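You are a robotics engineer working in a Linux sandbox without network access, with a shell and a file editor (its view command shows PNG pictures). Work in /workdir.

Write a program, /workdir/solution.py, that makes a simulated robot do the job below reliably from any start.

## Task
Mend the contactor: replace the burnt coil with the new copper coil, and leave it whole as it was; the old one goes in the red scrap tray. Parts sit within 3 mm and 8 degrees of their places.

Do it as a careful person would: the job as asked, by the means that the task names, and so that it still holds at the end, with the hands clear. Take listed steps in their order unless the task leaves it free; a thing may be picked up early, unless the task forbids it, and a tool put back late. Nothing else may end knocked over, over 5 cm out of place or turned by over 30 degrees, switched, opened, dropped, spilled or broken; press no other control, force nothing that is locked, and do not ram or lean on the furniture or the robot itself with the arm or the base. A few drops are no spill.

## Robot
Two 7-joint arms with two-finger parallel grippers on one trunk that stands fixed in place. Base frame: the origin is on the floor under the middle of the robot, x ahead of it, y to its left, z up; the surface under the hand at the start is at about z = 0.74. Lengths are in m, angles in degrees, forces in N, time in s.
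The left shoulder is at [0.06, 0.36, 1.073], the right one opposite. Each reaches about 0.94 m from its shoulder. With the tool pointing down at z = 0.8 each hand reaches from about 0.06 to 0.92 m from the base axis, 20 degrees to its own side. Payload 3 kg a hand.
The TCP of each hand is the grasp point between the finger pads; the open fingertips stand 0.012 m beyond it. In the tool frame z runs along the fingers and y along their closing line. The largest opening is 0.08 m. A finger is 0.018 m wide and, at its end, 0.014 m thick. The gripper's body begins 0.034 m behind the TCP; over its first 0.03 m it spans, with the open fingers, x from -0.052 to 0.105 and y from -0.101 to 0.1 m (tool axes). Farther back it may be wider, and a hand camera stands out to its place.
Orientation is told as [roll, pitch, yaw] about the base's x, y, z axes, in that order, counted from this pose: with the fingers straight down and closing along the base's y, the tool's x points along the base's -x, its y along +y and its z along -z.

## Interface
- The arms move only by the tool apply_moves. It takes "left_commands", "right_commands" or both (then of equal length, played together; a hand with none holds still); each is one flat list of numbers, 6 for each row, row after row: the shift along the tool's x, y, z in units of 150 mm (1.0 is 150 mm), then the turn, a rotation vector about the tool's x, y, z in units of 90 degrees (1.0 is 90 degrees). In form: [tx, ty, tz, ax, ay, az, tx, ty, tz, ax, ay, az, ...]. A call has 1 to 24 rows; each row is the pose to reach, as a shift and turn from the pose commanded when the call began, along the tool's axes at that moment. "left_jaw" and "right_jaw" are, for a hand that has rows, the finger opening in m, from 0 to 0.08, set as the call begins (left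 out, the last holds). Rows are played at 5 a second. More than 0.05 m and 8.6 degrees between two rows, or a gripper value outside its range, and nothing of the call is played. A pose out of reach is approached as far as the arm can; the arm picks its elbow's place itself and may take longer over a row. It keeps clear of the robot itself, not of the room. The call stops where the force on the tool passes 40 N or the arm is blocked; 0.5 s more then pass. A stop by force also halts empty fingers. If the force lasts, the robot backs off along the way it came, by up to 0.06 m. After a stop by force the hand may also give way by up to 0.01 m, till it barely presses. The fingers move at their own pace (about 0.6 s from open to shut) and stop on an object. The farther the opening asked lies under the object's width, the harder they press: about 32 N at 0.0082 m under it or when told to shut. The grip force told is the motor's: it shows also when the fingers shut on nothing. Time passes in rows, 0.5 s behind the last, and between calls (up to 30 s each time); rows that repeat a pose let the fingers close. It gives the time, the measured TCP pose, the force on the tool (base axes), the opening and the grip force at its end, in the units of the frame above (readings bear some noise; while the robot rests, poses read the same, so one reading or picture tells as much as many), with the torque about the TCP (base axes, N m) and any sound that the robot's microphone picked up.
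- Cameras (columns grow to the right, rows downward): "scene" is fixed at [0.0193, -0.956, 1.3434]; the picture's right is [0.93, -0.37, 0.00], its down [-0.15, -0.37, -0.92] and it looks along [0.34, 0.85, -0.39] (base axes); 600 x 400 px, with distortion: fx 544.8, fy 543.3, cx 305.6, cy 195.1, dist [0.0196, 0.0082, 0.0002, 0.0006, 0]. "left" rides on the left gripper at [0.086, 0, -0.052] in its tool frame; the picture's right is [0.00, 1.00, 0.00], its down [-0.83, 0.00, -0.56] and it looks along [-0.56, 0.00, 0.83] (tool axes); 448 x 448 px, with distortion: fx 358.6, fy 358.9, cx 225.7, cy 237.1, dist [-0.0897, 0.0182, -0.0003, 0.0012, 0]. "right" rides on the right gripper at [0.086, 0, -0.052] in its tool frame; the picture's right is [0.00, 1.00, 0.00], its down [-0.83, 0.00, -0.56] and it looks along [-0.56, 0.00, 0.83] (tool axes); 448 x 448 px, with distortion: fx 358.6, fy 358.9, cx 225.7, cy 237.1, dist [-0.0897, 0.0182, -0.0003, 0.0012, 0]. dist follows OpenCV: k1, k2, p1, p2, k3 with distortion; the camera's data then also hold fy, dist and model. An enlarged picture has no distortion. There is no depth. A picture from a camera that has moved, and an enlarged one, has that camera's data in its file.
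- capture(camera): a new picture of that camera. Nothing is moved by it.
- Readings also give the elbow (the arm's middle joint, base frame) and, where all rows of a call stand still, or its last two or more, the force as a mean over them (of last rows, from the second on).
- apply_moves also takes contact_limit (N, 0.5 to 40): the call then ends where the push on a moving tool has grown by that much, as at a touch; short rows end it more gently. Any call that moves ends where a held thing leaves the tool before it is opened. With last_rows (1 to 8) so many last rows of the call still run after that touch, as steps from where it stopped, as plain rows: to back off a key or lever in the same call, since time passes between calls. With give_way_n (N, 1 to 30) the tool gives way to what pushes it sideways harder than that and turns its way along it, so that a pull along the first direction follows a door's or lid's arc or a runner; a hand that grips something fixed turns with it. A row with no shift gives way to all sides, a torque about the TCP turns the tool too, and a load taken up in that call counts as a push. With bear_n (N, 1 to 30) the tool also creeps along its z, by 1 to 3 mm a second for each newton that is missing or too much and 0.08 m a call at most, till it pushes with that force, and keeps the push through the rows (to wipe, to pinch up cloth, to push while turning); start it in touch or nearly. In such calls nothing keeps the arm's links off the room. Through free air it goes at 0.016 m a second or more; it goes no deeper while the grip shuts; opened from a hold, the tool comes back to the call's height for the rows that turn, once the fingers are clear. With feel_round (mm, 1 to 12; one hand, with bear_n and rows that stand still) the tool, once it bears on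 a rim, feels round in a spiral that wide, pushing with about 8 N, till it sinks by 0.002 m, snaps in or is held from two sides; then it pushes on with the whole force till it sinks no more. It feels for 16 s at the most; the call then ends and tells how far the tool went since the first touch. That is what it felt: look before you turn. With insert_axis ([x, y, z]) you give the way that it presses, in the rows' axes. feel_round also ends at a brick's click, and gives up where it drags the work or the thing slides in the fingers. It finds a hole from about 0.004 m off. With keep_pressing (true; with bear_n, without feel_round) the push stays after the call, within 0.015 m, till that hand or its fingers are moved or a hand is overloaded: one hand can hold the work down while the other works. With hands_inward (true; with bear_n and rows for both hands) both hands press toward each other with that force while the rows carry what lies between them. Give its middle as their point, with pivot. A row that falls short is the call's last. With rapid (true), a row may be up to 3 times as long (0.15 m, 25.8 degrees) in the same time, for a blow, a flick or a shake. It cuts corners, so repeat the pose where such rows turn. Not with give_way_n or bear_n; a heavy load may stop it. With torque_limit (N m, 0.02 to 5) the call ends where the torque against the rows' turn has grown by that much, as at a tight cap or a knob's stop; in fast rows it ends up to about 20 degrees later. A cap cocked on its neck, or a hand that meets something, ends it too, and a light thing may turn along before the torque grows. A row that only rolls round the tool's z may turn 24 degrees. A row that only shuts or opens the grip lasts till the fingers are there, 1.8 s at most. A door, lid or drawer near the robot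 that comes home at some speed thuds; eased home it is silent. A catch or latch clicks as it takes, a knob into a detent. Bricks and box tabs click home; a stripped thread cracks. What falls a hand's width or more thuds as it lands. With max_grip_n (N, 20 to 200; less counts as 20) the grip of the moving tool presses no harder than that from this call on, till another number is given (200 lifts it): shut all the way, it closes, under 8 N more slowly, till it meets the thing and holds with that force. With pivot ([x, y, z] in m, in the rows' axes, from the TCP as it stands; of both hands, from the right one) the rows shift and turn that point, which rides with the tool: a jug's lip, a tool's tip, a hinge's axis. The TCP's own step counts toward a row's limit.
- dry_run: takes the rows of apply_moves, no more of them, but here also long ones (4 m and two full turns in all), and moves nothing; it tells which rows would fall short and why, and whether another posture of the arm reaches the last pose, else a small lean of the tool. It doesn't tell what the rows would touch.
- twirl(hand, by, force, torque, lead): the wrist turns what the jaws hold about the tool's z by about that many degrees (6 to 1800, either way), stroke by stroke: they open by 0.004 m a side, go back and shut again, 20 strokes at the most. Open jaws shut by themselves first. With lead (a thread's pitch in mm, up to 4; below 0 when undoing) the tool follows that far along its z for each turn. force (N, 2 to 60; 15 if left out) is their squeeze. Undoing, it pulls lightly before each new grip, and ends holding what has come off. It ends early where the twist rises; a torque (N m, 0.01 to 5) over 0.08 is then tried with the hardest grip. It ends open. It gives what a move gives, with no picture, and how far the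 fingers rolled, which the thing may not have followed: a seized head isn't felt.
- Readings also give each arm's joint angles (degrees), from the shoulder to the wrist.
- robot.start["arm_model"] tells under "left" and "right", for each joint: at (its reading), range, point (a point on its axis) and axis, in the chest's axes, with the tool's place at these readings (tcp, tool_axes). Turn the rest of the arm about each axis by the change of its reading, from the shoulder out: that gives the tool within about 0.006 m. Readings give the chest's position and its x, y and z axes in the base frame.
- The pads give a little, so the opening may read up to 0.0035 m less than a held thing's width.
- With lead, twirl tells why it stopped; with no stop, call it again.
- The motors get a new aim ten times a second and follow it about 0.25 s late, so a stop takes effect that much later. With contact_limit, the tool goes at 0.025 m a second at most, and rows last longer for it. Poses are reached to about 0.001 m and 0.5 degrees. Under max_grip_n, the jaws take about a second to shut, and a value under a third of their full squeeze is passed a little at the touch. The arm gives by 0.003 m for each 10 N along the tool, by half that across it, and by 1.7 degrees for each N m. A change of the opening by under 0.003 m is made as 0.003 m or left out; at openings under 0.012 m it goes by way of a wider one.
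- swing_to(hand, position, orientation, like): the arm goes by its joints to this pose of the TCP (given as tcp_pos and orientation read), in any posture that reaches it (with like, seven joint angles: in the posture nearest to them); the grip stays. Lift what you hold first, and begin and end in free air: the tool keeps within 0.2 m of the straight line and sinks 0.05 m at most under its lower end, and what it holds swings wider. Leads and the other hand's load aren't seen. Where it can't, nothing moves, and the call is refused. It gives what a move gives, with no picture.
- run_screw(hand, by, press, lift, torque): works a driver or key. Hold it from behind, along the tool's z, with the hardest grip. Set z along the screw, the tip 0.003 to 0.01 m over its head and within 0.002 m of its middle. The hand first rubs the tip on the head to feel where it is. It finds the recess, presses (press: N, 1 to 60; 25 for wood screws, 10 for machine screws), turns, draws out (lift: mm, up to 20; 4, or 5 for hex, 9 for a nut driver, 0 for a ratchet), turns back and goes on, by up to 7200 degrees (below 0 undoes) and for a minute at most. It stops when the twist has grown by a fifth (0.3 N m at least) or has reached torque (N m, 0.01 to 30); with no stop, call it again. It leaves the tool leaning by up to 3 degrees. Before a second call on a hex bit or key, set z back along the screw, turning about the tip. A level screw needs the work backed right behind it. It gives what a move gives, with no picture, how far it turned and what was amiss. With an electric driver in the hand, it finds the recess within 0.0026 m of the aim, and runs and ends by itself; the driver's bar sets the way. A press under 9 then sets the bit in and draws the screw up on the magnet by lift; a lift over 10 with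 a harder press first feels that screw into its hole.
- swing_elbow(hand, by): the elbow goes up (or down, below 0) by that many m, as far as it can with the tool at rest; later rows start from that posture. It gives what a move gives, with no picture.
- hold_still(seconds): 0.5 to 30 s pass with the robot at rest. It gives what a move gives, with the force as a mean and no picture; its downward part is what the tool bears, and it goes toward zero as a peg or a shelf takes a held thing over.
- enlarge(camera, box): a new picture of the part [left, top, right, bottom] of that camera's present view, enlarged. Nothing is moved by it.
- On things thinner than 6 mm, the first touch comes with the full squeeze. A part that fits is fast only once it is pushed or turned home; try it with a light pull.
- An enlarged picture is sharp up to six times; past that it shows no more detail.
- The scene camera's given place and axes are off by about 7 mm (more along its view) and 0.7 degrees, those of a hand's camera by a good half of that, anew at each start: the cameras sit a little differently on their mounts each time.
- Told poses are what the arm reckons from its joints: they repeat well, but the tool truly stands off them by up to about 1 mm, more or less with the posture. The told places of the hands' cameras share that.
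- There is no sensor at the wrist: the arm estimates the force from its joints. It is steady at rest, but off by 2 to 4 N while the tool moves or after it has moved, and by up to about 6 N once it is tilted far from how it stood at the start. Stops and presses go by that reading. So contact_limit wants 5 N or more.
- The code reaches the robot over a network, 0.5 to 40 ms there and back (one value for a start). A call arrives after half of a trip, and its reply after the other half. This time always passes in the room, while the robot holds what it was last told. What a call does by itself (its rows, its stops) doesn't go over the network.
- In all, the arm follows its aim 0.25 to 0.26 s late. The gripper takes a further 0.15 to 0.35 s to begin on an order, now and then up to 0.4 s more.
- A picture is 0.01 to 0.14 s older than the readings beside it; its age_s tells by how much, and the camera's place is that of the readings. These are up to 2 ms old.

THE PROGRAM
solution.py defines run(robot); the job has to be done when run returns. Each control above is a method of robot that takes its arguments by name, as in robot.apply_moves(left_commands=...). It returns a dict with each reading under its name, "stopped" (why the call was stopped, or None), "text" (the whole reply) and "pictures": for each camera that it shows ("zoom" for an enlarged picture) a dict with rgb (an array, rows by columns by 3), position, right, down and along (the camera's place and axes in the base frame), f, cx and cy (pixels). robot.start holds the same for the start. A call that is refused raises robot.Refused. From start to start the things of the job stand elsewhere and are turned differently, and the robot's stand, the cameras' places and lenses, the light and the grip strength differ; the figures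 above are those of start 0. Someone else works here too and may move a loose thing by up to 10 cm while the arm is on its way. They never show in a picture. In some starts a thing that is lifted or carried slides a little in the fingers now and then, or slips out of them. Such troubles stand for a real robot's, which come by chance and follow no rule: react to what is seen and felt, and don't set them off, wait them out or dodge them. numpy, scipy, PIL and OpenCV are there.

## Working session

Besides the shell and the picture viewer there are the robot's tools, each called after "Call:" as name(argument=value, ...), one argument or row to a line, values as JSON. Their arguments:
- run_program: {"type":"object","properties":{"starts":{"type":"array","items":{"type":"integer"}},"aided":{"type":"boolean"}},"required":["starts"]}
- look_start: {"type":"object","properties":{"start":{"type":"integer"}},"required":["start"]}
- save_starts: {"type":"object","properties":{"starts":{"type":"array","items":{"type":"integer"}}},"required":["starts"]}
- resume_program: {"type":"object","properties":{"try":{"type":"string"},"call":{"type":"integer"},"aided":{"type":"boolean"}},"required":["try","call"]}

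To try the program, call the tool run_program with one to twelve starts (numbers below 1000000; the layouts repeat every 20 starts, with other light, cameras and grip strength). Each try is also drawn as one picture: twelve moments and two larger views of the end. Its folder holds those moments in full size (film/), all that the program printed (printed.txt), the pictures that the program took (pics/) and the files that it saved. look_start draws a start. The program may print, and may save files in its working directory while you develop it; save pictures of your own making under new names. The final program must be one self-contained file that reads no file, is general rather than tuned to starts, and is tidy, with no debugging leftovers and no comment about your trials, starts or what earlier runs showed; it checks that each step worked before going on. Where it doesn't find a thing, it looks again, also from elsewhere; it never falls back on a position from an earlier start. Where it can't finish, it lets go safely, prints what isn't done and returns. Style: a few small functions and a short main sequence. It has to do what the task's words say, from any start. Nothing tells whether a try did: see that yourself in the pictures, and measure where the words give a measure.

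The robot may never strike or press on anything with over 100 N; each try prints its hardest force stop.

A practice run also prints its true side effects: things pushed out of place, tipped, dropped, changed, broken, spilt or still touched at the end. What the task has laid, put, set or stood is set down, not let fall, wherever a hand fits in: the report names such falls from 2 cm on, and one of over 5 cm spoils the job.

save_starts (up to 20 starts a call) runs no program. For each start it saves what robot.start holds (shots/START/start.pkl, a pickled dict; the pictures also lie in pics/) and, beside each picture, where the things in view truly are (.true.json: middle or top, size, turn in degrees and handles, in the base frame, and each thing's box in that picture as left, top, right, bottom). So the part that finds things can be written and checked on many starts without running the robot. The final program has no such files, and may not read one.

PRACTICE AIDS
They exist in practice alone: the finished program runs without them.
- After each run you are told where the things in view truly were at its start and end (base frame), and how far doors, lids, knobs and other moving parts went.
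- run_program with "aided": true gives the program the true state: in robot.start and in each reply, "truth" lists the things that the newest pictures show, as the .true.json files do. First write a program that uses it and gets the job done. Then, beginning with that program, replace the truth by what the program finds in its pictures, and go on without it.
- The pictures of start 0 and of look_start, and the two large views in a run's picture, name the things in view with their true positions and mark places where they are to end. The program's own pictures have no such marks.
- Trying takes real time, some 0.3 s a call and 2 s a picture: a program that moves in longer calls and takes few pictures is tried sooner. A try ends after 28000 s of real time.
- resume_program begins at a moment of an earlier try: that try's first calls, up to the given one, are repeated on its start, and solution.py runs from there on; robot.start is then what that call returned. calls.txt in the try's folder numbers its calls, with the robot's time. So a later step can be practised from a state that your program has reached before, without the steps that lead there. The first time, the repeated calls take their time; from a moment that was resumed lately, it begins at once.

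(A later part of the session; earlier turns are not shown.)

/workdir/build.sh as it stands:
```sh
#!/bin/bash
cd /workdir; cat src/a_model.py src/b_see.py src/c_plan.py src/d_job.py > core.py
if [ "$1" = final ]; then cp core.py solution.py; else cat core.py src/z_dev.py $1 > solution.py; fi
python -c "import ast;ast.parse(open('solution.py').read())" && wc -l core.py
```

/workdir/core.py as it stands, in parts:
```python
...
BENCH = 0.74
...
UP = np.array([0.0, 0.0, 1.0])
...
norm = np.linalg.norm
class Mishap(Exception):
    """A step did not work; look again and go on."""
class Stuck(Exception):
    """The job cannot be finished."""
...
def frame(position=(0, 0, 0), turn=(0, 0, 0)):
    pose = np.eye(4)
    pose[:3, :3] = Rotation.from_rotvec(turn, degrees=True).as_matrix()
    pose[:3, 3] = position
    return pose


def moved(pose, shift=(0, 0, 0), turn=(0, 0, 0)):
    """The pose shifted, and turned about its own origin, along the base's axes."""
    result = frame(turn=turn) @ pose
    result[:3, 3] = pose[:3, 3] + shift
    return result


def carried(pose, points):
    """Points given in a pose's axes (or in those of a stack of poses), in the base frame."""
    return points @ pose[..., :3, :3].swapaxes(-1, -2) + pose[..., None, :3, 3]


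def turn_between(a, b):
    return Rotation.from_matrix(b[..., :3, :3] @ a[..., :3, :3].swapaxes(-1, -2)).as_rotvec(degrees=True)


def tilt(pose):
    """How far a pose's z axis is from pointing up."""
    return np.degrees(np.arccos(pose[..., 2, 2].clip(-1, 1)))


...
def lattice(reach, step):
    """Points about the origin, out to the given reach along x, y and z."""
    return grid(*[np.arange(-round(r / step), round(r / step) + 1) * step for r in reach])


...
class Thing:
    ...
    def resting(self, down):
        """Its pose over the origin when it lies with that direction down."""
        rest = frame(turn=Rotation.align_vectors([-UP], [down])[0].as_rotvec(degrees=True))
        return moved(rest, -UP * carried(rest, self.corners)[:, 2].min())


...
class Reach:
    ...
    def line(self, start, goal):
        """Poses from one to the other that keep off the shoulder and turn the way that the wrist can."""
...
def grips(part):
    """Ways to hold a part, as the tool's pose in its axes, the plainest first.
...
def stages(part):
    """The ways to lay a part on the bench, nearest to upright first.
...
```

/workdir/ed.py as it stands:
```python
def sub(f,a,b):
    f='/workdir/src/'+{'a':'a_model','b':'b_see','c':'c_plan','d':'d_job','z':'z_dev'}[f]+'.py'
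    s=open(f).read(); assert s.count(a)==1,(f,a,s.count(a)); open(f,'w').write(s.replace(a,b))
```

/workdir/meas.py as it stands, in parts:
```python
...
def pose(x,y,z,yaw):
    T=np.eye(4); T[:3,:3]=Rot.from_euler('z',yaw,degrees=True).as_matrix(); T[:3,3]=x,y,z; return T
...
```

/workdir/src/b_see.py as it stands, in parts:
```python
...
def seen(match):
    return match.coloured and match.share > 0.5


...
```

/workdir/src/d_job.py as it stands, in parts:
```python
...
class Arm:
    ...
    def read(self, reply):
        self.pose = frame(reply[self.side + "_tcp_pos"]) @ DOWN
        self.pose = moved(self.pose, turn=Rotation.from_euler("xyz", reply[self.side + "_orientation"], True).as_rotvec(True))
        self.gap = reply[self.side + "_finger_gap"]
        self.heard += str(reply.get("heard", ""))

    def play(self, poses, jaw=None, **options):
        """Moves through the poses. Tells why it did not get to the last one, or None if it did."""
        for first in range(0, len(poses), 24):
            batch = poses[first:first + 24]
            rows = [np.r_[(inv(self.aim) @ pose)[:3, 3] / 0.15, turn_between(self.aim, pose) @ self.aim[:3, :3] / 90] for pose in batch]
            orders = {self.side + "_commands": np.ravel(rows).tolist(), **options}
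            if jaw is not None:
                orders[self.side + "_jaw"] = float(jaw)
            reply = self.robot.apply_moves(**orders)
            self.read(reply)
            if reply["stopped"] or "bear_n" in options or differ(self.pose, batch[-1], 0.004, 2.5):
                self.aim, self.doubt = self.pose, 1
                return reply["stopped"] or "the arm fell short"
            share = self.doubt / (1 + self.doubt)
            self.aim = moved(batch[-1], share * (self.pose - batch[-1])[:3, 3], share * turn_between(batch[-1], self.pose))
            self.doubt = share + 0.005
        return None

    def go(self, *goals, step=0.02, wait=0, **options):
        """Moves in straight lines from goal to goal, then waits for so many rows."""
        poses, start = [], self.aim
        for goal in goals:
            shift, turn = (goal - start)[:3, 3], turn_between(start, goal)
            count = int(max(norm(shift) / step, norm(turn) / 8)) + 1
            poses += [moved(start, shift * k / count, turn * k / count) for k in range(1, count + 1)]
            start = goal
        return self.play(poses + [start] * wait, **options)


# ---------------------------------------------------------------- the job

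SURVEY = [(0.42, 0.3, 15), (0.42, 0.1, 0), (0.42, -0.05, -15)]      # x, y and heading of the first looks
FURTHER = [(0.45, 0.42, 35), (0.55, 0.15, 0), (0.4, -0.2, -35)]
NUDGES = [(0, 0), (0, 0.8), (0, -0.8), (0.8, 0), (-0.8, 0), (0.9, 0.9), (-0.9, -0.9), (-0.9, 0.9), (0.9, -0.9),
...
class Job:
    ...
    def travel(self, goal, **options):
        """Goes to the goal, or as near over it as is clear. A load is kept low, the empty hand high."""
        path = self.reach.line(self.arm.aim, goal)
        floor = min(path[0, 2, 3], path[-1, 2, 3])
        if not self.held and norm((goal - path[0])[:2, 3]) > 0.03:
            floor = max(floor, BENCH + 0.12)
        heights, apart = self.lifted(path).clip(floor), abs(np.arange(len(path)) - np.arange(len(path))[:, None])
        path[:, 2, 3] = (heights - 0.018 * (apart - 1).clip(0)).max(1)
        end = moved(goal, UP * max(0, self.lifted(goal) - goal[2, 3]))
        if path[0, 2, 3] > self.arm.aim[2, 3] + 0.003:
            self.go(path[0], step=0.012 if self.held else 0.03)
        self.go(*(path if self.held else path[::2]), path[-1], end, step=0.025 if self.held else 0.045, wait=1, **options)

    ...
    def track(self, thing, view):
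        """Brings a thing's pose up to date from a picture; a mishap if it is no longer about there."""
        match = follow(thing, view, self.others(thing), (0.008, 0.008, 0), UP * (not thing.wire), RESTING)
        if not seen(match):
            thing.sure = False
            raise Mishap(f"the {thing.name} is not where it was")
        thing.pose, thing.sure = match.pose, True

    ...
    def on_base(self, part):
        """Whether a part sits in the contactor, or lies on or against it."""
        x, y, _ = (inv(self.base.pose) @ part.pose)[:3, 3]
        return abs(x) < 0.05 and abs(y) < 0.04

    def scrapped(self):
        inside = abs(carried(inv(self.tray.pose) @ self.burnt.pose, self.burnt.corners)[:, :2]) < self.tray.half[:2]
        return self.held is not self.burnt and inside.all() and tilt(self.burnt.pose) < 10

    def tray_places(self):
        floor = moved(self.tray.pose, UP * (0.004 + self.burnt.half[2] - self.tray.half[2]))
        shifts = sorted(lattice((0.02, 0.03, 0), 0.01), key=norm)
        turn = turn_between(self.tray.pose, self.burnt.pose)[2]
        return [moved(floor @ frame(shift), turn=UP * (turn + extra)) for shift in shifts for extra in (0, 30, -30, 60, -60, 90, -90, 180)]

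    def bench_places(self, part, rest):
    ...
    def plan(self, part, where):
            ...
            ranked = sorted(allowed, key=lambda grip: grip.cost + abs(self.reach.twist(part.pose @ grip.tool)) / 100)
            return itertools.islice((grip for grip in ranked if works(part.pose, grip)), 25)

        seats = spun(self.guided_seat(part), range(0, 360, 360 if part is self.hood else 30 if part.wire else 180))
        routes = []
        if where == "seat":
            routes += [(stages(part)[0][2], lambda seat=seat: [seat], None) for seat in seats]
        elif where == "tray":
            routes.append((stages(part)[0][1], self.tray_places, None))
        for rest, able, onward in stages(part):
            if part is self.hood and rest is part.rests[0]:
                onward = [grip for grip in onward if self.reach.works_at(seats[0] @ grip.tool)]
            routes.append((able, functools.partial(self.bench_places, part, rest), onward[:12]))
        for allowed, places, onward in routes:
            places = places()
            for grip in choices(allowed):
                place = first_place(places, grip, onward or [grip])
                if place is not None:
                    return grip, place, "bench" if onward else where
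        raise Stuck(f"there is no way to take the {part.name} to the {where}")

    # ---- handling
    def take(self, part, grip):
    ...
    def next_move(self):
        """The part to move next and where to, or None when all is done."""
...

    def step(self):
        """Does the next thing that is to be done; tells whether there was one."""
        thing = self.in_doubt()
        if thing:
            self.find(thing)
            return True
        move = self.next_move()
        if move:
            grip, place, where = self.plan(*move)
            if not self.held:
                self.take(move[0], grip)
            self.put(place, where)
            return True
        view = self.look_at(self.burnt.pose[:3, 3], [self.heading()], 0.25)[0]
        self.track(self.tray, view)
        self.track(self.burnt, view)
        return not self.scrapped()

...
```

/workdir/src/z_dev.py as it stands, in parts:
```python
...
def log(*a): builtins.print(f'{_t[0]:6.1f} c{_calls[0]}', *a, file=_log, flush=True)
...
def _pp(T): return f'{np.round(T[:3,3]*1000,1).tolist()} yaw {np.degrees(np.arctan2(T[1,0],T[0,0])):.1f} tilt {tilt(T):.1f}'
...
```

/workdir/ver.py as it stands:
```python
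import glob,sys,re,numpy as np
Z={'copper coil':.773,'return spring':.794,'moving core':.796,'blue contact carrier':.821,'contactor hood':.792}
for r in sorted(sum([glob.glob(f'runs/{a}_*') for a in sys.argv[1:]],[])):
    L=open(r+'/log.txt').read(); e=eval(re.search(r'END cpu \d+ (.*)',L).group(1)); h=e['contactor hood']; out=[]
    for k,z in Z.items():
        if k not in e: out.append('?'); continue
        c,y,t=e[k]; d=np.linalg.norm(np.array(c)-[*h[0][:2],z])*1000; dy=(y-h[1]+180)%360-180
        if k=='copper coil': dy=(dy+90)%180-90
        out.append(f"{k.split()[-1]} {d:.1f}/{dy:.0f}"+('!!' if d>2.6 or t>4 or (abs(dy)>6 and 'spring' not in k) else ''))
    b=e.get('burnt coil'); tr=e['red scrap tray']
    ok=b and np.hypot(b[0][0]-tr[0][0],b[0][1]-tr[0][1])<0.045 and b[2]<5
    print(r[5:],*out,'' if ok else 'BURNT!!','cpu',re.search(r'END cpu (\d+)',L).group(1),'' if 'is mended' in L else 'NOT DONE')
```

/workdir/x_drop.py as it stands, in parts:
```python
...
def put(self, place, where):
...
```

```bash
cd /workdir; cat src/z_dev.py; cat rep.sh cut.sh; cat off.py; cat sv.py; cat ed.py; ls runs | tail -12
```

```text
# ================================================================ development harness (not in the final program)
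import pickle, time, builtins, traceback, zlib
np.set_printoptions(suppress=True, legacy='1.25')
_log = open('log.txt', 'w'); _truth = {}; _job = [None]; _t = [0]; _n = [0]; _calls = [0]; _t0 = time.process_time()
_log2 = open('moves.txt', 'w')
_CPU, _CALLS = 200, 330
_NAME = {'hood': 'contactor hood', 'carrier': 'blue contact carrier', 'core': 'moving core', 'spring': 'return spring', 'burnt coil': 'burnt coil', 'new coil': 'copper coil', 'scrap tray': 'red scrap tray'}
def log(*a): builtins.print(f'{_t[0]:6.1f} c{_calls[0]}', *a, file=_log, flush=True)
def print(*a): log('PRINT', *a); builtins.print(*a)
def _pp(T): return f'{np.round(T[:3,3]*1000,1).tolist()} yaw {np.degrees(np.arctan2(T[1,0],T[0,0])):.1f} tilt {tilt(T):.1f}'
def _err(th, T=None):
    T = th.pose if T is None else T; t = _truth.get(_NAME.get(th.name))
    if not t: return _pp(T)
    c = t.get('centre') or t['top'][:2] + [0.755]
    return f"{_pp(T)} | err {np.round((T[:3,3]-c)*1000,1).tolist()} true yaw {t['yaw']} tilt {t.get('tilt')}"
class _Robot:
    def __init__(s, r): s.r = r; s.start = r.start; s.Refused = r.Refused; s.note(r.start)
    def note(s, rep):
        _t[0] = rep.get('time', _t[0])
        for t in rep.get('truth') or []:
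            o = _truth.get(t['name']); j = _job[0]
            if o and 'centre' in o and 'centre' not in t: continue
            held = j and j.held and _NAME[j.held.name] == t['name']
            if o and 'centre' in o and not held and np.abs(np.subtract(o['centre'], t['centre'])).max() > 0.0025 and t['name'] != 'leaflet':
                log('     truth moved', t['name'], o['centre'], '->', t['centre'], t['yaw'], t['tilt'])
            _truth[t['name']] = t
    def __getattr__(s, k):
        def call(**a):
            if time.process_time() - _t0 > _CPU or _calls[0] > _CALLS: raise SystemError('dev limit')
            rep = getattr(s.r, k)(**a); _calls[0] += 1; s.note(rep)
            if k != 'enlarge':
                c = a.get('left_commands') or [0] * 6
                builtins.print(_calls[0], rep.get('time'), {q: v for q, v in a.items() if 'commands' not in q}, len(c) // 6, np.round(np.array(c[-6:]) * ([150] * 3 + [90] * 3), 1).tolist(), rep['left_tcp_pos'], rep['left_orientation'], rep['left_ft_force'], rep['left_finger_gap'], rep['left_grasp_force'], rep['left_joint angles'], rep['stopped'], file=_log2, flush=True)
                ex = [l[:130] for l in rep['text'].split('\n') if not l.startswith(('left', 'right', 'time', 'chest', 'stops so far', 'hardest press')) and 'changed by as much' not in l]
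                if ex: log('     txt', ex, rep['left_tcp_pos'], rep['left_finger_gap'])
                q = rep['left_joint angles']
                if abs(q[2]) > 60: log('     ODD posture', q, rep['left_tcp_pos'])
            else: s.pic = rep['pictures']['zoom']
            return rep
        return call
def _wrap(cls, name, before=None, after=None):
    f = getattr(cls, name)
    def g(*a, **k):
        if before: before(*a, **k)
        r = f(*a, **k)
        if after: after(r, *a, **k)
        return r
    setattr(cls, name, g)
def _looked(v, j):
    v.n = _n[0]; _n[0] += 1
    pickle.dump(dict(pic=j.robot.pic, mount=j.mount.copy(), tint=j.tint, tool=j.arm.pose, gap=j.arm.gap, held=j.held and j.held.name, poses={t.name: t.pose for t in j.things}, truth=dict(_truth)), open(f'v{v.n:03d}.pkl', 'wb'))
_wrap(Job, '__init__', after=lambda r, j, rb: _job.__setitem__(0, j))
_wrap(Job, 'look', after=_looked)
_wrap(Job, 'get_bearings', after=lambda r, j: (log('mount', np.round(j.mount[:3, 3] * 1000, 1), np.round(turn_between(np.eye(4), j.mount), 2), 'hood', _err(j.hood)), pickle.dump(j.chart, open('chart.pkl', 'wb')) if 0 else None))
_wrap(Job, 'plan', after=lambda r, j, p, w: log('PLAN', p.name, w, '->', r[2], 'cost', r[0].cost, _pp(r[1]), 'cpu', round(time.process_time() - _t0)))
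_wrap(Job, 'find', before=lambda j, t, *a: log('FIND', t.name), after=lambda r, j, t, *a: log('  found', t.name, _err(t)))
_wrap(Job, 'inspect', after=lambda m, j, t, p: log('  inspect v%d' % (_n[0] - 1), np.round(p, 3), int(m.coloured), round(m.support), round(m.share, 2), _err(t, m.pose)))
_wrap(Job, 'lower', after=lambda r, j, p, *a: log('  lower short', round(r * 1000, 1), 'xy', np.round((j.held.pose - p)[:2, 3] * 1000, 1), _err(j.held)))
_follow = follow
def follow(thing, view, *a):
    m = _follow(thing, view, *a)
    log('  follow v%d' % view.n, thing.name, 'HELD' if thing is _job[0].held else '', int(m.coloured), round(m.support), round(m.share, 2), 'd', np.round((m.pose - thing.pose)[:3, 3] * 1000, 1), _err(thing, m.pose)); return m
_run = run
def run(robot):
    try: _run(_Robot(robot))
    except Exception: log(traceback.format_exc()); raise
    finally: log('END cpu', round(time.process_time() - _t0), {k: (t.get('centre'), t['yaw'], t.get('tilt')) for k, t in _truth.items() if k in _NAME.values()})
#!/bin/bash
# short report of a batch
for d in /workdir/runs/$1_*; do echo "== $(basename $d)"; grep -E "PRINT|FIND [^sn]|FIND sp|truth moved|ODD|lower short ([2-9]|1[0-9]|-[1-9])|Error|since the first" $d/log.txt | grep -v "is mended" | cut -c1-${2:-170}; done
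grep -v ODD /workdir/runs/$1/log.txt | awk -v a=$2 -v b=$3 '{c=substr($2,2)+0} c>=a && c<=b' | cut -c1-${4:-205}; echo
from sv import *
import re
class FakeRobot:
    def __init__(s,start): s.start=pickle.load(open(f'shots/{start%20}/start.pkl','rb'))
def job_at(run,n):
    """A Job in the state it had at view n."""
    j=Job(FakeRobot(int(re.search(r'start(\d+)',rundir(run)).group(1))))
    d=pickle.load(open(f'{rundir(run)}/v{n:03d}.pkl','rb'))
    for t in j.things: t.pose=d['poses'][t.name]; t.sure=True
    j.mount[:]=d['mount']; j.tint=d['tint']; j.arm.aim=j.arm.pose=d['tool']; j.arm.gap=d['gap']
    j.views=[load(run,k) for k in range(3)]
    for v in j.views: v.mount=j.mount
    return j
def charted(run,n):
    j=job_at(run,n); d=pickle.load(open(f'{rundir(run)}/v011.pkl','rb')); T=things_of(d)
    j.chart=Chart(j.views,[t for t in T.values() if t.pose is not None],j.base.pose[:2,3]); return j
def show_ground(j,extra=()):
    g=Ground(j.chart,j.others()); im=cv2.applyColorMap(np.uint8(((g.heights-BENCH)/0.15).clip(0,1)*255),cv2.COLORMAP_JET)
    for p in extra:
        for i,k in j.chart.index(p): im[i,k]=255
    cv2.imwrite('pics/m.png',cv2.resize(im[::-1,::-1],None,fx=2,fy=2,interpolation=0))
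import pickle,glob,numpy as np,cv2,time,sys
exec(open('core.py').read())
np.set_printoptions(suppress=True, legacy='1.25')
PAL=np.array([[0,160,0],[0,0,255],[255,0,0],[255,140,0],[230,230,230],[40,40,40]],np.uint8)
def things_of(d):
    base,tray,burnt,parts=make_things(); T={t.name:t for t in [base,tray,burnt,*parts]}
    for k,t in T.items(): t.pose=d['poses'][k]
    return T
def rundir(r): return r if '/' in r else glob.glob(f'runs/{r}*')[0]
def load(run,n,T=None):
    d=pickle.load(open(f'{rundir(run)}/v{n:03d}.pkl','rb')); T=T or things_of(d)
    v=View(d['pic'],d['mount'],[(fingers(d['gap']),d['tool'])]+placed([T[d['held']]] if d['held'] else []))
    v.sort_colours(d['tint']); v.d=d; v.T=T; v.n=n
    return v
def draw(v,items,size=448,text=''):
    im=cv2.resize(np.uint8((v.rgb-4).clip(0,255)),None,fx=2,fy=2)
    for th,pose,others in items:
        _,px,n,w=v.edges(th,pose,others)
        if not len(px): continue
        m,c=v.nearest_edges(px,n,2.5); s=c*np.exp(-(m/1.8)**2)
        for p,q in zip(px,s): cv2.circle(im,tuple(np.rint(p*2+.5).astype(int).tolist()),2,(255,255,0) if q>.4 else (255,0,255),-1)
    im=cv2.resize(im[::-1,::-1],(size,size),interpolation=cv2.INTER_AREA); cv2.putText(im,text,(3,12),0,0.42,(255,255,255),1); return im
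def allitems(v):
    ts=[t for t in v.T.values() if t.pose is not None]
    return [(t,t.pose,[o for o in ts if o is not t]) for t in ts]
def sheet(ims,cols,name='pics/m.png'):
    ims=list(ims)+[np.zeros_like(ims[0])]*(-len(ims)%cols)
    cv2.imwrite(name,np.vstack([np.hstack(ims[i:i+cols]) for i in range(0,len(ims),cols)])[:,:,::-1])
def yaw_of(T): return np.degrees(np.arctan2(T[1,0],T[0,0]))
def pp(T): return f'{np.round(T[:3,3]*1000,1).tolist()} yaw {yaw_of(T):.1f} tilt {tilt(T):.1f}'
if __name__=='__main__':
    flags=[a for a in sys.argv[1:] if a.startswith('-')]; args=[a for a in sys.argv[1:] if not a.startswith('-')]
    ims=[]; run=None; todo=[]
    for a in args:
        if '_' in a: run=a
        else: todo.append((run,int(a)))
    size=600 if len(todo)<=2 else 448 if len(todo)<=6 else 336
    for run,n in todo:
        v=load(run,n); ims.append(draw(v,[] if '-p' in flags else allitems(v),size,f'{run} v{n}'))
        if '-c' in flags: ims.append(cv2.resize(PAL[v.colour][::-1,::-1],(size,size)))
    sheet(ims,min(len(ims),3 if size==448 and '-c' not in flags else 4))
def sub(f,a,b):
    f='/workdir/src/'+{'a':'a_model','b':'b_see','c':'c_plan','d':'d_job','z':'z_dev'}[f]+'.py'
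    s=open(f).read(); assert s.count(a)==1,(f,a,s.count(a)); open(f,'w').write(s.replace(a,b))
019_start23
019_start9
020_start40
020_start41
020_start42
020_start43
020_start44
020_start45
020_start46
020_start47
020_start48
020_start49
```

```bash
cd /workdir; ./rep.sh 020 150 | cut -c1-170 | head -120
```

```text
== 020_start40
 182.4 c113 PRINT DROP new coil [424.1, 82.8, 802.0] yaw 92.4 tilt 45.9
 184.5 c114 PRINT Trying again: the new coil is not in the fingers.
 206.1 c125 PRINT Trying again: the new coil is not where it was.
 226.8 c135 PRINT Trying again: the new coil is not where it was.
 247.4 c145 PRINT Trying again: the new coil is not where it was.
 268.3 c155 PRINT Trying again: the new coil is not where it was.
 288.8 c165 PRINT Trying again: the new coil is not where it was.
 309.5 c175 PRINT Trying again: the new coil is not where it was.
 329.9 c185 PRINT Trying again: the new coil is not where it was.
 350.3 c195 PRINT Trying again: the new coil is not where it was.
 370.9 c205 PRINT Trying again: the new coil is not where it was.
 391.5 c215 PRINT Trying again: the new coil is not where it was.
 412.1 c225 PRINT Trying again: the new coil is not where it was.
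 432.8 c235 PRINT Trying again: the new coil is not where it was.
 453.5 c245 PRINT Trying again: the new coil is not where it was.
 473.7 c255 PRINT Trying again: the new coil is not where it was.
 494.5 c265 PRINT Trying again: the new coil is not where it was.
 515.2 c275 PRINT Trying again: the new coil is not where it was.
 535.5 c285 PRINT Trying again: the new coil is not where it was.
 556.1 c295 PRINT Trying again: the new coil is not where it was.
 576.6 c305 PRINT Trying again: the new coil is not where it was.
 597.1 c315 PRINT Trying again: the new coil is not where it was.
 617.5 c325 PRINT Trying again: the new coil is not where it was.
 638.2 c335 PRINT Trying again: the new coil is not where it was.
 659.0 c345 PRINT Trying again: the new coil is not where it was.
 679.5 c355 PRINT Trying again: the new coil is not where it was.
 700.2 c365 PRINT Trying again: the new coil is not where it was.
 720.6 c375 PRINT Trying again: the new coil is not where it was.
 741.8 c385 PRINT Trying again: the new coil is not where it was.
 743.3 c386 PRINT Not finished: too many tries.
== 020_start41
 176.2 c98 PRINT DROP burnt coil [474.9, 10.7, 816.8] yaw 81.4 tilt 44.2
 178.5 c99 PRINT Trying again: the burnt coil is not in the fingers.
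 179.4 c100 FIND burnt coil
 203.3 c114 PRINT Not finished: there is no way to take the burnt coil to the tray.
== 020_start42
 173.8 c106      truth moved copper coil [0.521, 0.175, 0.754] -> [0.551, 0.169, 0.754] -84.0 0
 173.8 c107      truth moved copper coil [0.551, 0.169, 0.754] -> [0.559, 0.167, 0.754] -83.0 0
 173.8 c107 PRINT Trying again: the new coil is not where it was.
 174.9 c108      truth moved copper coil [0.559, 0.167, 0.754] -> [0.572, 0.164, 0.754] -85.0 0
 204.3 c124 PRINT DROP new coil [530.2, 196.5, 804.0] yaw -91.8 tilt 38.8
 206.5 c125 PRINT Trying again: the new coil is not in the fingers.
== 020_start43
 115.6 c65 PRINT DROP core [542.3, 51.9, 784.2] yaw 85.6 tilt 30.8
 118.1 c66 PRINT Trying again: the core is not in the fingers.
 119.0 c67 FIND core
== 020_start44
  91.4 c49 PRINT DROP carrier [433.9, 56.4, 811.5] yaw 90.7 tilt 47.9
  93.9 c50 PRINT Trying again: the carrier is not in the fingers.
  94.8 c51 FIND carrier
== 020_start45
 116.0 c65 PRINT DROP core [585.3, 322.6, 937.0] yaw 157.0 tilt 47.9
 118.3 c66      truth moved contactor hood [0.498, 0.316, 0.78] -> [0.483, 0.306, 0.78] -70.0 0
 118.3 c66 PRINT Trying again: the core is not in the fingers.
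 118.3 c66 PRINT Not finished: 0.0801 is not a number from 0 to 0.08.
== 020_start46
 188.5 c117   lower short 13.3 xy [0.2 0.1] [490.4, 30.0, 786.3] yaw 89.8 tilt 0.0 | err [-0.6, -0.0, 0.3] true yaw 90.0 tilt 0
 276.4 c180 PRINT DROP hood [535.5, 131.1, 807.2] yaw 91.3 tilt 38.2
 278.5 c181 PRINT Trying again: the hood is not in the fingers.
 279.4 c182 FIND hood
== 020_start47
  69.3 c34 PRINT DROP hood [542.8, 182.1, 810.9] yaw 90.4 tilt 30.3
  71.2 c35 PRINT Trying again: the hood is not in the fingers.
  72.1 c36 FIND hood
 264.4 c166   lower short 5.2 xy [0.8 0.2] [490.7, 80.4, 826.2] yaw 90.2 tilt 0.4 | err [-0.3, 4.4, 1.2] true yaw -90.0 tilt 3
== 020_start48
 269.0 c174 PRINT DROP hood [626.5, 215.7, 814.2] yaw 95.5 tilt 37.3
 271.1 c175 PRINT Trying again: the hood is not in the fingers.
 272.0 c176 FIND hood
== 020_start49
  70.8 c34 PRINT DROP hood [535.7, 181.1, 890.5] yaw 133.9 tilt 35.0
  73.0 c35 PRINT Trying again: the hood is not in the fingers.
  73.9 c36 FIND hood
  84.1 c43 FIND carrier
 117.0 c64 FIND core
 154.6 c86 FIND spring
 188.2 c108 FIND burnt coil
 316.4 c193      ODD posture [-64.0, 25.7, 68.6, 168.9, -3.3, -23.9, -44.8] [0.4487, 0.2392, 0.8614]
 319.5 c196 PRINT Trying again: something is in the way of the fingers at the hood.
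 320.4 c197 FIND hood
 321.6 c198      ODD posture [-64.1, 26.8, 69.1, 168.8, -0.9, -24.1, -47.1] [0.4485, 0.2395, 0.8595]
 326.2 c199      ODD posture [-117.0, 28.6, 119.6, 151.5, -33.2, 48.7, -60.9] [0.4616, 0.3269, 0.962]
 330.1 c201      ODD posture [-92.5, 11.6, 103.8, 152.6, -20.9, 32.1, -60.6] [0.4614, 0.2546, 0.8944]
 333.8 c203      ODD posture [-108.5, 10.7, 123.5, 156.5, -17.3, 30.8, 10.1] [0.4349, 0.2369, 0.8943]
 339.1 c205      ODD posture [-98.9, -3.7, 120.0, 154.2, 119.1, 18.4, -138.7] [0.4494, 0.2386, 0.8612]
 340.2 c207      ODD posture [-99.2, -12.3, 120.6, 154.1, 123.2, 26.3, -139.3] [0.4482, 0.2396, 0.8367]
 342.3 c208      ODD posture [-102.7, -22.8, 125.1, 153.0, 128.7, 35.0, -140.1] [0.4484, 0.2394, 0.8017]
 344.8 c210      ODD posture [-102.7, -22.8, 125.1, 153.0, 128.6, 35.0, -140.1] [0.4483, 0.2393, 0.8017]
 345.7 c211      ODD posture [-100.6, -18.6, 122.6, 153.6, 126.2, 31.6, -139.4] [0.4481, 0.2391, 0.8171]
 351.1 c212      ODD posture [-90.3, -64.3, 117.6, 125.9, 14.8, 58.5, -65.4] [0.5022, 0.2928, 0.8079]
 351.8 c213      ODD posture [-90.3, -64.3, 117.6, 125.9, 14.8, 58.5, -65.4] [0.5021, 0.2926, 0.8079]
 352.6 c215      ODD posture [-90.3, -64.3, 117.6, 125.9, 14.8, 58.5, -65.4] [0.5021, 0.2926, 0.8079]
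 354.4 c216      ODD posture [-91.3, -65.2, 119.0, 125.2, 15.4, 57.7, -64.9] [0.503, 0.2925, 0.7962]
 356.1 c217      ODD posture [-91.3, -65.1, 119.0, 125.3, 15.5, 57.6, -64.9] [0.503, 0.2925, 0.7962]
 357.8 c218      ODD posture [-91.3, -65.1, 119.0, 125.3, 15.5, 57.6, -64.9] [0.503, 0.2925, 0.7962]
 359.5 c219      ODD posture [-86.6, -60.5, 111.9, 127.9, 11.6, 61.3, -67.0] [0.503, 0.2925, 0.8562]
 363.0 c221      ODD posture [-99.9, -17.9, 110.8, 147.2, 33.4, 31.0, -96.9] [0.4974, 0.3147, 0.8629]
 364.2 c223      ODD posture [-108.2, -21.7, 120.4, 146.0, 40.4, 29.1, -101.8] [0.4987, 0.3149, 0.8382]
 366.5 c224      ODD posture [-116.4, -27.0, 130.4, 144.0, 49.6, 26.7, -108.4] [0.4987, 0.3156, 0.8032]
 369.0 c226      ODD posture [-116.6, -26.9, 130.6, 144.2, 50.0, 26.3, -108.7] [0.4987, 0.3154, 0.8032]
 369.9 c227      ODD posture [-114.0, -25.2, 127.4, 144.9, 47.1, 27.1, -106.7] [0.4985, 0.3157, 0.815]
 374.0 c228      ODD posture [-94.0, -34.0, 116.2, 121.2, 41.1, 50.0, -47.5] [0.5732, 0.1204, 0.91]
 374.8 c230      ODD posture [-94.0, -34.0, 116.2, 121.2, 41.1, 50.0, -47.5] [0.5732, 0.1204, 0.91]
 380.1 c231      ODD posture [-101.0, -41.0, 125.5, 120.3, 49.7, 44.7, -52.6] [0.5744, 0.121, 0.8383]
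 382.6 c232      ODD posture [-102.9, -43.3, 128.1, 119.6, 52.2, 43.3, -54.0] [0.5739, 0.1208, 0.8166]
 384.3 c233      ODD posture [-103.0, -43.6, 128.0, 119.3, 52.1, 43.6, -53.8] [0.5743, 0.1206, 0.8163]
 386.0 c234      ODD posture [-102.9, -43.7, 128.1, 119.4, 52.3, 43.4, -53.8] [0.5736, 0.1205, 0.8153]
 388.5 c235      ODD posture [-102.8, -43.7, 128.0, 119.5, 52.4, 43.4, -53.9] [0.5735, 0.1205, 0.8152]
 390.2 c236      ODD posture [-102.8, -43.7, 128.0, 119.5, 52.4, 43.4, -53.9] [0.5735, 0.1205, 0.8153]
 391.9 c237      ODD posture [-97.9, -38.9, 121.4, 120.8, 47.0, 47.2, -50.9] [0.5737, 0.1208, 0.8651]
 395.1 c239      ODD posture [-117.0, -57.9, 127.8, 73.1, 45.5, 70.0, -35.7] [0.7045, -0.0076, 0.9145]
 396.4 c241      ODD posture [-117.5, -52.3, 125.8, 68.9, 41.1, 77.8, -33.3] [0.7043, -0.007, 1.0008]
```

```bash
cd /workdir; ./cut.sh 020_start40 113 136; ./cut.sh 020_start41 98 114; python ver.py 020
```

```text
 182.4 c113 PRINT DROP new coil [424.1, 82.8, 802.0] yaw 92.4 tilt 45.9
 184.5 c114 PRINT Trying again: the new coil is not in the fingers.
 185.4 c115 FIND new coil
 198.0 c122   inspect v35 [ 0.43  -0.003  0.751] 1 165 0.81 [429.7, 0.0, 754.0] yaw -47.2 tilt 180.0 | err [0.7, 0.0, 0.0] true yaw -47.0 tilt 180
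 198.0 c122   found new coil [429.7, 0.0, 754.0] yaw 132.8 tilt 180.0 | err [0.7, 0.0, 0.0] true yaw -47.0 tilt 180
 198.0 c122 PLAN new coil seat -> bench cost 81.5 [320.6, -259.9, 759.9] yaw 99.4 tilt 90.0 cpu 19
 206.1 c125   follow v36 new coil  0 58 0.99 d [-0.3 -0.7  0. ] [429.4, -0.6, 754.1] yaw 132.6 tilt 180.0 | err [0.4, -0.6, 0.1] true yaw -47.0 tilt 180
 206.1 c125 PRINT Trying again: the new coil is not where it was.
 207.5 c126 FIND new coil
 219.9 c133   inspect v39 [0.43  0.001 0.754] 1 155 0.83 [430.0, 0.2, 754.2] yaw 132.5 tilt 180.0 | err [1.0, 0.2, 0.2] true yaw -47.0 tilt 180
 219.9 c133   found new coil [430.0, 0.2, 754.2] yaw 132.5 tilt 180.0 | err [1.0, 0.2, 0.2] true yaw -47.0 tilt 180
 219.9 c133 PLAN new coil seat -> bench cost 81.5 [320.6, -259.9, 759.9] yaw 99.2 tilt 90.0 cpu 23
 226.8 c135   follow v40 new coil  0 66 0.98 d [-0.4 -0.6  0. ] [429.6, -0.4, 754.3] yaw 132.6 tilt 180.0 | err [0.6, -0.4, 0.3] true yaw -47.0 tilt 180
 226.8 c135 PRINT Trying again: the new coil is not where it was.
 228.1 c136 FIND new coil

 176.2 c98 PRINT DROP burnt coil [474.9, 10.7, 816.8] yaw 81.4 tilt 44.2
 178.5 c99 PRINT Trying again: the burnt coil is not in the fingers.
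 179.4 c100 FIND burnt coil
 192.3 c107   inspect v31 [0.406 0.025 0.752] 1 120 0.68 [406.9, 25.8, 754.0] yaw -103.9 tilt 180.0 | err [-1.1, -0.2, -0.0] true yaw -104.0 tilt 180
 192.3 c107   found burnt coil [406.9, 25.8, 754.0] yaw 76.1 tilt 180.0 | err [-1.1, -0.2, -0.0] true yaw -104.0 tilt 180
 192.3 c107 FIND scrap tray
 203.3 c114   inspect v34 [ 0.46  -0.13   0.754] 1 195 0.75 [460.3, -130.9, 754.3] yaw -71.0 tilt 0.1 | err [-0.7, 1.1, -0.7] true yaw -71.0 tilt 0
 203.3 c114   found scrap tray [460.3, -130.9, 754.3] yaw -71.0 tilt 0.1 | err [-0.7, 1.1, -0.7] true yaw -71.0 tilt 0
 203.3 c114 PRINT Not finished: there is no way to take the burnt coil to the tray.

020_start40 coil 343.0/13!! spring 357.8/-30!! core 455.5/0!! carrier 354.3/-30!! hood 12.0/0!!  cpu 109 NOT DONE
020_start41 coil 178.8/73!! spring 540.6/0!! core 312.6/0!! carrier 338.7/0!! hood 12.0/0!! BURNT!! cpu 30 NOT DONE
020_start42 coil 1.0/0 spring 1.0/0 core 1.4/0 carrier 1.4/0 hood 0.0/0  cpu 27 
020_start43 coil 0.0/0 spring 0.0/1 core 0.0/0 carrier 0.0/0 hood 0.0/0  cpu 24 
020_start44 coil 1.0/0 spring 0.0/0 core 0.0/0 carrier 1.0/0 hood 0.0/0  cpu 24 
020_start45 coil 254.7/40!! spring 206.6/25!! core 78.6/-46!! carrier 192.3/25!! hood 12.0/0!! BURNT!! cpu 13 NOT DONE
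020_start46 coil 1.0/0 spring 1.0/0 core 1.0/0 carrier 1.4/0 hood 0.0/0  cpu 23 
020_start47 coil 0.0/0 spring 1.0/0 core 1.4/0 carrier 1.0/0 hood 0.0/0  cpu 22 
020_start48 coil 0.0/0 spring 0.0/0 core 1.0/0 carrier 0.0/0 hood 0.0/0  cpu 23 
020_start49 coil 1.4/0 spring 1.0/-1 core 1.4/-1 carrier 1.4/0 hood 0.0/0  cpu 37 
```

```bash
cd /workdir; ./cut.sh 020_start49 34 44 | cut -c1-190; ./cut.sh 020_start49 188 215| cut -c1-190; awk '$1>=186 && $1<=199' runs/020_start49/moves.txt | cut -c1-250
```

```text
  70.8 c34 PRINT DROP hood [535.7, 181.1, 890.5] yaw 133.9 tilt 35.0
  73.0 c35 PRINT Trying again: the hood is not in the fingers.
  73.9 c36 FIND hood
  84.1 c43   inspect v15 [0.46  0.227 0.777] 1 226 0.79 [460.4, 227.0, 777.8] yaw 130.1 tilt 90.0 | err [0.4, -0.0, -0.2] true yaw 91.0 tilt 90
  84.1 c43   found hood [460.4, 227.0, 777.8] yaw 130.1 tilt 90.0 | err [0.4, -0.0, -0.2] true yaw 91.0 tilt 90
  84.1 c43 FIND carrier

 308.2 c188   lower short 0.5 xy [-0.1 -0.2] [572.4, 120.4, 821.5] yaw 134.8 tilt 0.1 | err [0.4, -0.6, 0.5] true yaw -45.0 tilt 0
 313.3 c192   follow v59 carrier  1 81 0.86 d [-0.3  0.6  0. ] [572.1, 120.9, 821.0] yaw 134.6 tilt 0.0 | err [0.1, -0.1, 0.0] true yaw -45.0 tilt 0
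 313.3 c192 PLAN hood seat -> bench cost 27.5 [498.1, 315.2, 780.0] yaw 100.7 tilt 0.0 cpu 31
 316.4 c194   follow v60 hood  1 143 0.9 d [-0.1  0.3  0.4] [460.3, 227.3, 778.2] yaw 54.7 tilt 90.0 | err [0.3, 0.3, 0.2] true yaw 91.0 tilt 90
 319.5 c196 PRINT Trying again: something is in the way of the fingers at the hood.
 320.4 c197 FIND hood
 333.8 c204   inspect v63 [0.461 0.227 0.778] 1 258 0.8 [460.5, 226.9, 777.9] yaw 85.9 tilt 90.0 | err [0.5, -0.1, -0.1] true yaw 91.0 tilt 90
 333.8 c204   found hood [460.5, 226.9, 777.9] yaw 85.9 tilt 90.0 | err [0.5, -0.1, -0.1] true yaw 91.0 tilt 90
 333.8 c204 PLAN hood seat -> bench cost 27.5 [498.1, 315.2, 780.0] yaw 100.8 tilt 0.0 cpu 35
 339.1 c206   follow v64 hood  1 138 0.9 d [-0.7  0.7  0.1] [459.7, 227.6, 777.9] yaw -8.5 tilt 90.0 | err [-0.3, 0.6, -0.1] true yaw 91.0 tilt 90
 342.3 c209   follow v65 hood  1 133 0.93 d [-0.2  0.4  0.1] [459.6, 228.0, 778.1] yaw -11.9 tilt 90.0 | err [-0.4, 1.0, 0.1] true yaw 91.0 tilt 90
 351.8 c214   follow v66 hood HELD 1 151 0.98 d [-0.1 -1.  -0.3] [497.4, 314.8, 791.7] yaw 100.9 tilt 0.2 | err [-0.6, -0.2, -0.3] true yaw -79.0 tilt 0

187 306.0 {} 1 [-0.0, 0.8, -0.0, 0.0, 0.2, -0.2] [0.5722, 0.1222, 0.8377] [0.1, 0.0, -45.0] [-1.1, -1.3, -1.8] 0.0297 22.7 [2.9, 26.0, 21.3, 123.6, -17.1, 33.1, -8.3] None
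188 308.2 {'contact_limit': 6} 8 [-0.1, -0.0, 18.7, 0.0, 0.0, -0.0] [0.5726, 0.1213, 0.8206] [0.1, 0.1, -45.0] [-1.0, -1.3, -1.0] 0.0297 22.5 [3.9, 28.3, 20.2, 123.1, -18.4, 31.4, -7.3] stopped in row 8 (left hand): the force on the tool changed by a
189 309.9 {'left_jaw': 0.0307} 3 [-0.0, 0.0, 0.0, 0.0, 0.0, 0.0] [0.5726, 0.1214, 0.8206] [0.1, 0.1, -45.0] [-0.9, -1.2, -1.1] 0.0333 0.0 [3.9, 28.3, 20.2, 123.1, -18.4, 31.5, -7.3] None
190 311.6 {'left_jaw': 0.043800000000000006} 4 [0.0, 0.0, 0.0, 0.0, 0.0, 0.0] [0.5726, 0.1214, 0.8206] [0.1, 0.1, -45.0] [-1.0, -1.2, -1.0] 0.0442 0.0 [3.9, 28.3, 20.2, 123.1, -18.4, 31.5, -7.3] None
191 313.3 {} 6 [0.1, 0.1, -60.0, 0.0, 0.0, 0.0] [0.5725, 0.1214, 0.8805] [0.1, 0.0, -45.0] [-0.2, -0.8, -1.0] 0.0442 0.0 [1.4, 20.7, 23.5, 123.8, -13.5, 37.8, -10.7] None
193 316.4 {'left_jaw': 0.06740000000000002} 10 [170.6, -4.6, 19.2, 0.2, -35.0, 0.2] [0.4487, 0.2392, 0.8614] [0.2, -35.0, -45.3] [-0.3, 0.8, -1.6] 0.0673 0.0 [-64.0, 25.7, 68.6, 168.9, -3.3, -23.9, -44.8] None
195 317.6 {} 2 [14.3, 0.0, 20.0, -0.1, -0.0, -0.1] [0.4483, 0.2396, 0.8364] [0.2, -35.0, -45.3] [-1.3, 0.9, -0.6] 0.0673 0.0 [-54.3, 30.5, 58.7, 167.3, -1.0, -28.5, -49.4] None
196 319.5 {'contact_limit': 7} 8 [19.9, -0.1, 28.6, 0.0, 0.0, -0.0] [0.4483, 0.2386, 0.8076] [0.1, -34.9, -45.4] [-0.5, 0.0, -0.8] 0.0673 0.1 [-48.2, 37.9, 52.7, 165.0, 3.4, -33.2, -56.7] None
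197 320.4 {'left_jaw': 0.0673} 2 [0.0, 0.0, 0.0, 0.0, 0.0, 0.0] [0.4485, 0.239, 0.8076] [0.1, -34.9, -45.3] [-0.7, 0.2, -1.0] 0.0673 0.1 [-48.2, 37.8, 52.7, 165.0, 3.4, -33.2, -56.7] None
198 321.6 {} 2 [-30.0, 0.1, -43.0, 0.0, 0.0, 0.0] [0.4485, 0.2395, 0.8595] [-0.1, -35.0, -44.9] [0.5, 0.5, -1.5] 0.0673 0.0 [-64.1, 26.8, 69.1, 168.8, -0.9, -24.1, -47.1] None
199 326.2 {'left_jaw': 0.08} 20 [-15.0, 70.2, -114.0, 13.8, 33.1, 43.7] [0.4616, 0.3269, 0.962] [0.0, -0.3, -90.1] [0.1, -0.5, -0.2] 0.0799 0.2 [-117.0, 28.6, 119.6, 151.5, -33.2, 48.7, -60.9] None
```

```bash
cd /workdir; cat > /tmp/e1.py <<'EOF'
from ed import sub
sub('d','''                orders[self.side + "_jaw"] = float(jaw)''','''                orders[self.side + "_jaw"] = min(float(jaw), 0.08)''')
sub('d','''        self.gap = reply[self.side + "_finger_gap"]
''','''        self.gap, self.elbow = reply[self.side + "_finger_gap"], reply[self.side + "_elbow"]
''')
sub('d','''        return self.play(poses + [start] * wait, **options)
''','''        return self.play(poses + [start] * wait, **options)

    def keep_elbow_up(self):
        if self.elbow[2] < 1.2:
            self.read(self.robot.swing_elbow(hand=self.side, by=0.3))
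            self.aim, self.doubt = self.pose, 1
''')
sub('d','''        if not seen(match):
            thing.sure = False
            raise Mishap(f"the {thing.name} is not where it was")''','''        if not seen(match) and match.share < 0.8:
            thing.sure = False
            raise Mishap(f"the {thing.name} is not where it was")''')
sub('d','''        return self.held is not self.burnt and inside.all() and tilt(self.burnt.pose) < 10

    def tray_places(self):
        floor = moved(self.tray.pose, UP * (0.004 + self.burnt.half[2] - self.tray.half[2]))
        shifts = sorted(lattice((0.02, 0.03, 0), 0.01), key=norm)
        turn = turn_between(self.tray.pose, self.burnt.pose)[2]
        return [moved(floor @ frame(shift), turn=UP * (turn + extra)) for shift in shifts for extra in (0, 30, -30, 60, -60, 90, -90, 180)]
''','''        return self.held is not self.burnt and inside.all() and self.burnt.pose[2, 3] < BENCH + 0.03

    def tray_places(self):
        """Places for the burnt coil on the tray's floor, the middle first, with the side down that is down now."""
        down = -self.burnt.pose[2, :3]
        rest = self.burnt.resting(np.sign(down) * (abs(down) == abs(down).max()))
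        spots = carried(self.tray.pose, lattice((0.02, 0.03, 0), 0.01) + UP * (0.004 - self.tray.half[2]))
        turns = turn_between(rest, self.burnt.pose)[2] + np.array([0, 30, -30, 60, -60, 90, -90, 180])
        return [moved(rest, spot, UP * turn)
                for spot in sorted(spots, key=lambda spot: norm(spot - self.tray.pose[:3, 3])) for turn in turns]
''')
sub('d','''routes.append((stages(part)[0][1], self.tray_places, None))''','''routes.append((grips(part), self.tray_places, None))''')
sub('d','''                    return grip, place, "bench" if onward else where
        raise Stuck(f"there is no way to take the {part.name} to the {where}")
''','''                    return grip, place, "bench" if onward else where
        return None
''')
sub('d','''        move = self.next_move()
        if move:
            grip, place, where = self.plan(*move)
            if not self.held:
                self.take(move[0], grip)
            self.put(place, where)
            return True
''','''        move = self.next_move()
        if move:
            self.carry_out(*move)
            return True
''')
sub('d','''    def step(self):
''','''    def carry_out(self, wanted, goal):
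        """Takes a part to its goal or, where it is hemmed in, moves a neighbour away."""
        def apart(other):
            return norm((other.pose - wanted.pose)[:2, 3]) - other.radius - wanted.radius - 0.05 * (other is self.hood)

        loose = [p for p in self.parts if p is not wanted and not self.held and not self.on_base(p) and apart(p) < 0.04]
        for part, where in [(wanted, goal)] + [(p, "bench") for p in sorted(loose, key=apart)]:
            plan = self.plan(part, where)
            if plan:
                grip, place, where = plan
                if not self.held:
                    self.take(part, grip)
                return self.put(place, where)
        raise Stuck(f"there is no way to take the {wanted.name} to the {goal}")

    def step(self):
''')
sub('d','''        path = self.reach.line(self.arm.aim, goal)
''','''        self.arm.keep_elbow_up()
        path = self.reach.line(self.arm.aim, goal)
''')
sub('z','''after=lambda r, j, p, w: log('PLAN', p.name, w, '->', r[2], 'cost', r[0].cost, _pp(r[1]), 'cpu', round(time.process_time() - _t0)))''','''after=lambda r, j, p, w: log('PLAN', p.name, w, '->', r[2], 'cost', r[0].cost, _pp(r[1]), 'cpu', round(time.process_time() - _t0)) if r else log('PRINT NO PLAN', p.name, w))''')
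sub('z','''                if abs(q[2]) > 60: log('     ODD posture', q, rep['left_tcp_pos'])''','''                if k == 'swing_elbow' or abs(q[2]) > 60 and not s.odd: log('     ODD posture', k, q, rep['left_elbow'])
                s.odd = abs(q[2]) > 60''')
sub('z','''s.Refused = r.Refused;''','''s.Refused = r.Refused; s.odd = False;''')
sub('z',"rep['left_joint angles'], rep['stopped']","rep['left_joint angles'], rep['left_elbow'][2], rep['stopped']")
EOF
PYTHONPATH=. python /tmp/e1.py && ./build.sh x_drop.py; grep -h "ODD" runs/01[789]*/log.txt | wc -l
```

```text
1164 core.py
16
```

Call:
run_program(
  starts=[40,41,45,49],
  aided=true,
)

```text
start 40: the program ran to its end; ended at 184 s after 80 calls; force stops 0; side effects: contactor hood on the floor; picture: runs/021_start40/film.png
truly, at the start (base frame, m): copper coil middle [0.396, 0.015, 0.754], turned 74.0 degrees; blue contact carrier middle [0.44, 0.13, 0.821], turned -90.0 degrees; contactor hood middle [0.44, 0.13, 0.792], turned -90.0 degrees; red scrap tray top [0.371, -0.121, 0.744], turned -83.0 degrees; red scrap tray middle [0.371, -0.121, 0.755], turned -83.0 degrees; leaflet middle [0.682, 0.102, 0.873], turned -75.0 degrees
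truly, at the end (base frame, m): copper coil middle [0.396, 0.015, 0.754], turned 74.0 degrees; return spring middle [0.44, 0.13, 0.794], turned -90.0 degrees; moving core middle [0.44, 0.13, 0.796], turned -90.0 degrees; blue contact carrier middle [0.44, 0.129, 0.821], turned -90.0 degrees; contactor hood middle [0.295, 0.952, 0.038], turned -40.0 degrees; burnt coil middle [0.44, 0.13, 0.773], turned -90.0 degrees; red scrap tray top [0.371, -0.121, 0.744], turned -83.0 degrees; red scrap tray middle [0.371, -0.121, 0.755], turned -83.0 degrees
Trying again: the hood is not in the fingers.
Not finished: the hood is nowhere to be seen.

start 41: the program ran to its end; ended at 378 s after 215 calls; force stops 0; side effects: none; picture: runs/021_start41/film.png
truly, at the start (base frame, m): copper coil middle [0.419, 0.128, 0.754], turned -17.0 degrees; contactor hood middle [0.49, 0.08, 0.792], turned -90.0 degrees; red scrap tray top [0.461, -0.132, 0.744], turned -71.0 degrees; leaflet middle [0.758, 0.086, 0.873], turned -71.0 degrees; red scrap tray middle [0.461, -0.132, 0.755], turned -71.0 degrees
truly, at the end (base frame, m): contactor hood middle [0.49, 0.08, 0.792], turned -90.0 degrees; burnt coil middle [0.461, -0.134, 0.758], turned -162.0 degrees; red scrap tray top [0.461, -0.132, 0.744], turned -71.0 degrees; red scrap tray middle [0.461, -0.132, 0.755], turned -71.0 degrees; leaflet middle [0.758, 0.086, 0.873], turned -71.0 degrees
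Trying again: the burnt coil is not in the fingers.
Trying again: the spring is not where it was.
The contactor is mended and the burnt coil is in the scrap tray.

start 45: the program ran to its end; ended at 386 s after 236 calls; force stops 0; side effects: none; picture: runs/021_start45/film.png
truly, at the start (base frame, m): copper coil middle [0.481, 0.052, 0.754], turned -30.0 degrees; blue contact carrier middle [0.573, 0.12, 0.821], turned -45.0 degrees; contactor hood middle [0.573, 0.12, 0.792], turned -45.0 degrees; red scrap tray top [0.656, -0.113, 0.744], turned -32.0 degrees; leaflet middle [0.856, 0.273, 0.873], turned -27.0 degrees; red scrap tray middle [0.656, -0.113, 0.755], turned -32.0 degrees
truly, at the end (base frame, m): blue contact carrier middle [0.572, 0.122, 0.821], turned -45.0 degrees; contactor hood middle [0.573, 0.12, 0.792], turned -45.0 degrees; burnt coil middle [0.656, -0.112, 0.758], turned -44.0 degrees; red scrap tray top [0.656, -0.113, 0.744], turned -32.0 degrees; red scrap tray middle [0.656, -0.113, 0.755], turned -32.0 degrees; leaflet middle [0.856, 0.273, 0.873], turned -27.0 degrees
Trying again: the core is not in the fingers.
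Trying again: the spring is not in the fingers.
The contactor is mended and the burnt coil is in the scrap tray.

start 49: the program crashed; ended at 604 s after 481 calls; force stops 0; side effects: none; picture: runs/021_start49/film.png
truly, at the start (base frame, m): copper coil middle [0.462, 0.043, 0.754], turned -71.0 degrees; blue contact carrier middle [0.573, 0.12, 0.821], turned -45.0 degrees; contactor hood middle [0.573, 0.12, 0.792], turned -45.0 degrees; red scrap tray top [0.747, -0.053, 0.744], turned -54.0 degrees; leaflet middle [0.763, 0.372, 0.873], turned -61.0 degrees; red scrap tray middle [0.747, -0.053, 0.755], turned -54.0 degrees
truly, at the end (base frame, m): 
Trying again: the hood is not in the fingers.
Trying again: the hood stops 72 mm over its place.
Trying again: the hood stops 72 mm over its place.
Trying again: the hood stops 72 mm over its place.
Trying again: the hood stops 72 mm over its place.
Traceback (most recent call last):
  File "solution.py", line 1232, in run
    try: _run(_Robot(robot))
         ~~~~^^^^^^^^^^^^^^^
  File "solution.py", line 1153, in run
    if not job.step():
           ~~~~~~~~^^
  File "solution.py", line 1131, in step
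    self.carry_out(*move)
    ~~~~~~~~~~~~~~^^^^^^^
  File "solution.py", line 1119, in carry_out
    self.take(part, grip)
    ~~~~~~~~~^^^^^^^^^^^^
  File "solution.py", line 1006, in take
    self.go(moved(tool, 0.035 * (UP - across)))
    ~~~~~~~^^^^^^^^^^^^^^^^^^^^^^^^^^^^^^^^^^^^
  File "solution.py", line 729, in go
    stop = self.arm.go(*goals, **options)
  File "solution.py", line 697, in go
    return self.play(poses + [start] * wait, **options)
           ~~~~~~~~~^^^^^^^^^^^^^^^^^^^^^^^^^^^^^^^^^^^
  File "solution.py", line 679, in play
    reply = self.robot.apply_moves(**orders)
  File "solution.py", line 1195, in call
    if time.process_time() - _t0 > _CPU or _calls[0] > _CALLS: raise SystemError('dev limit')
                                                               ^^^^^^^^^^^^^^^^^^^^^^^^^^^^^^
SystemError: dev limit
```

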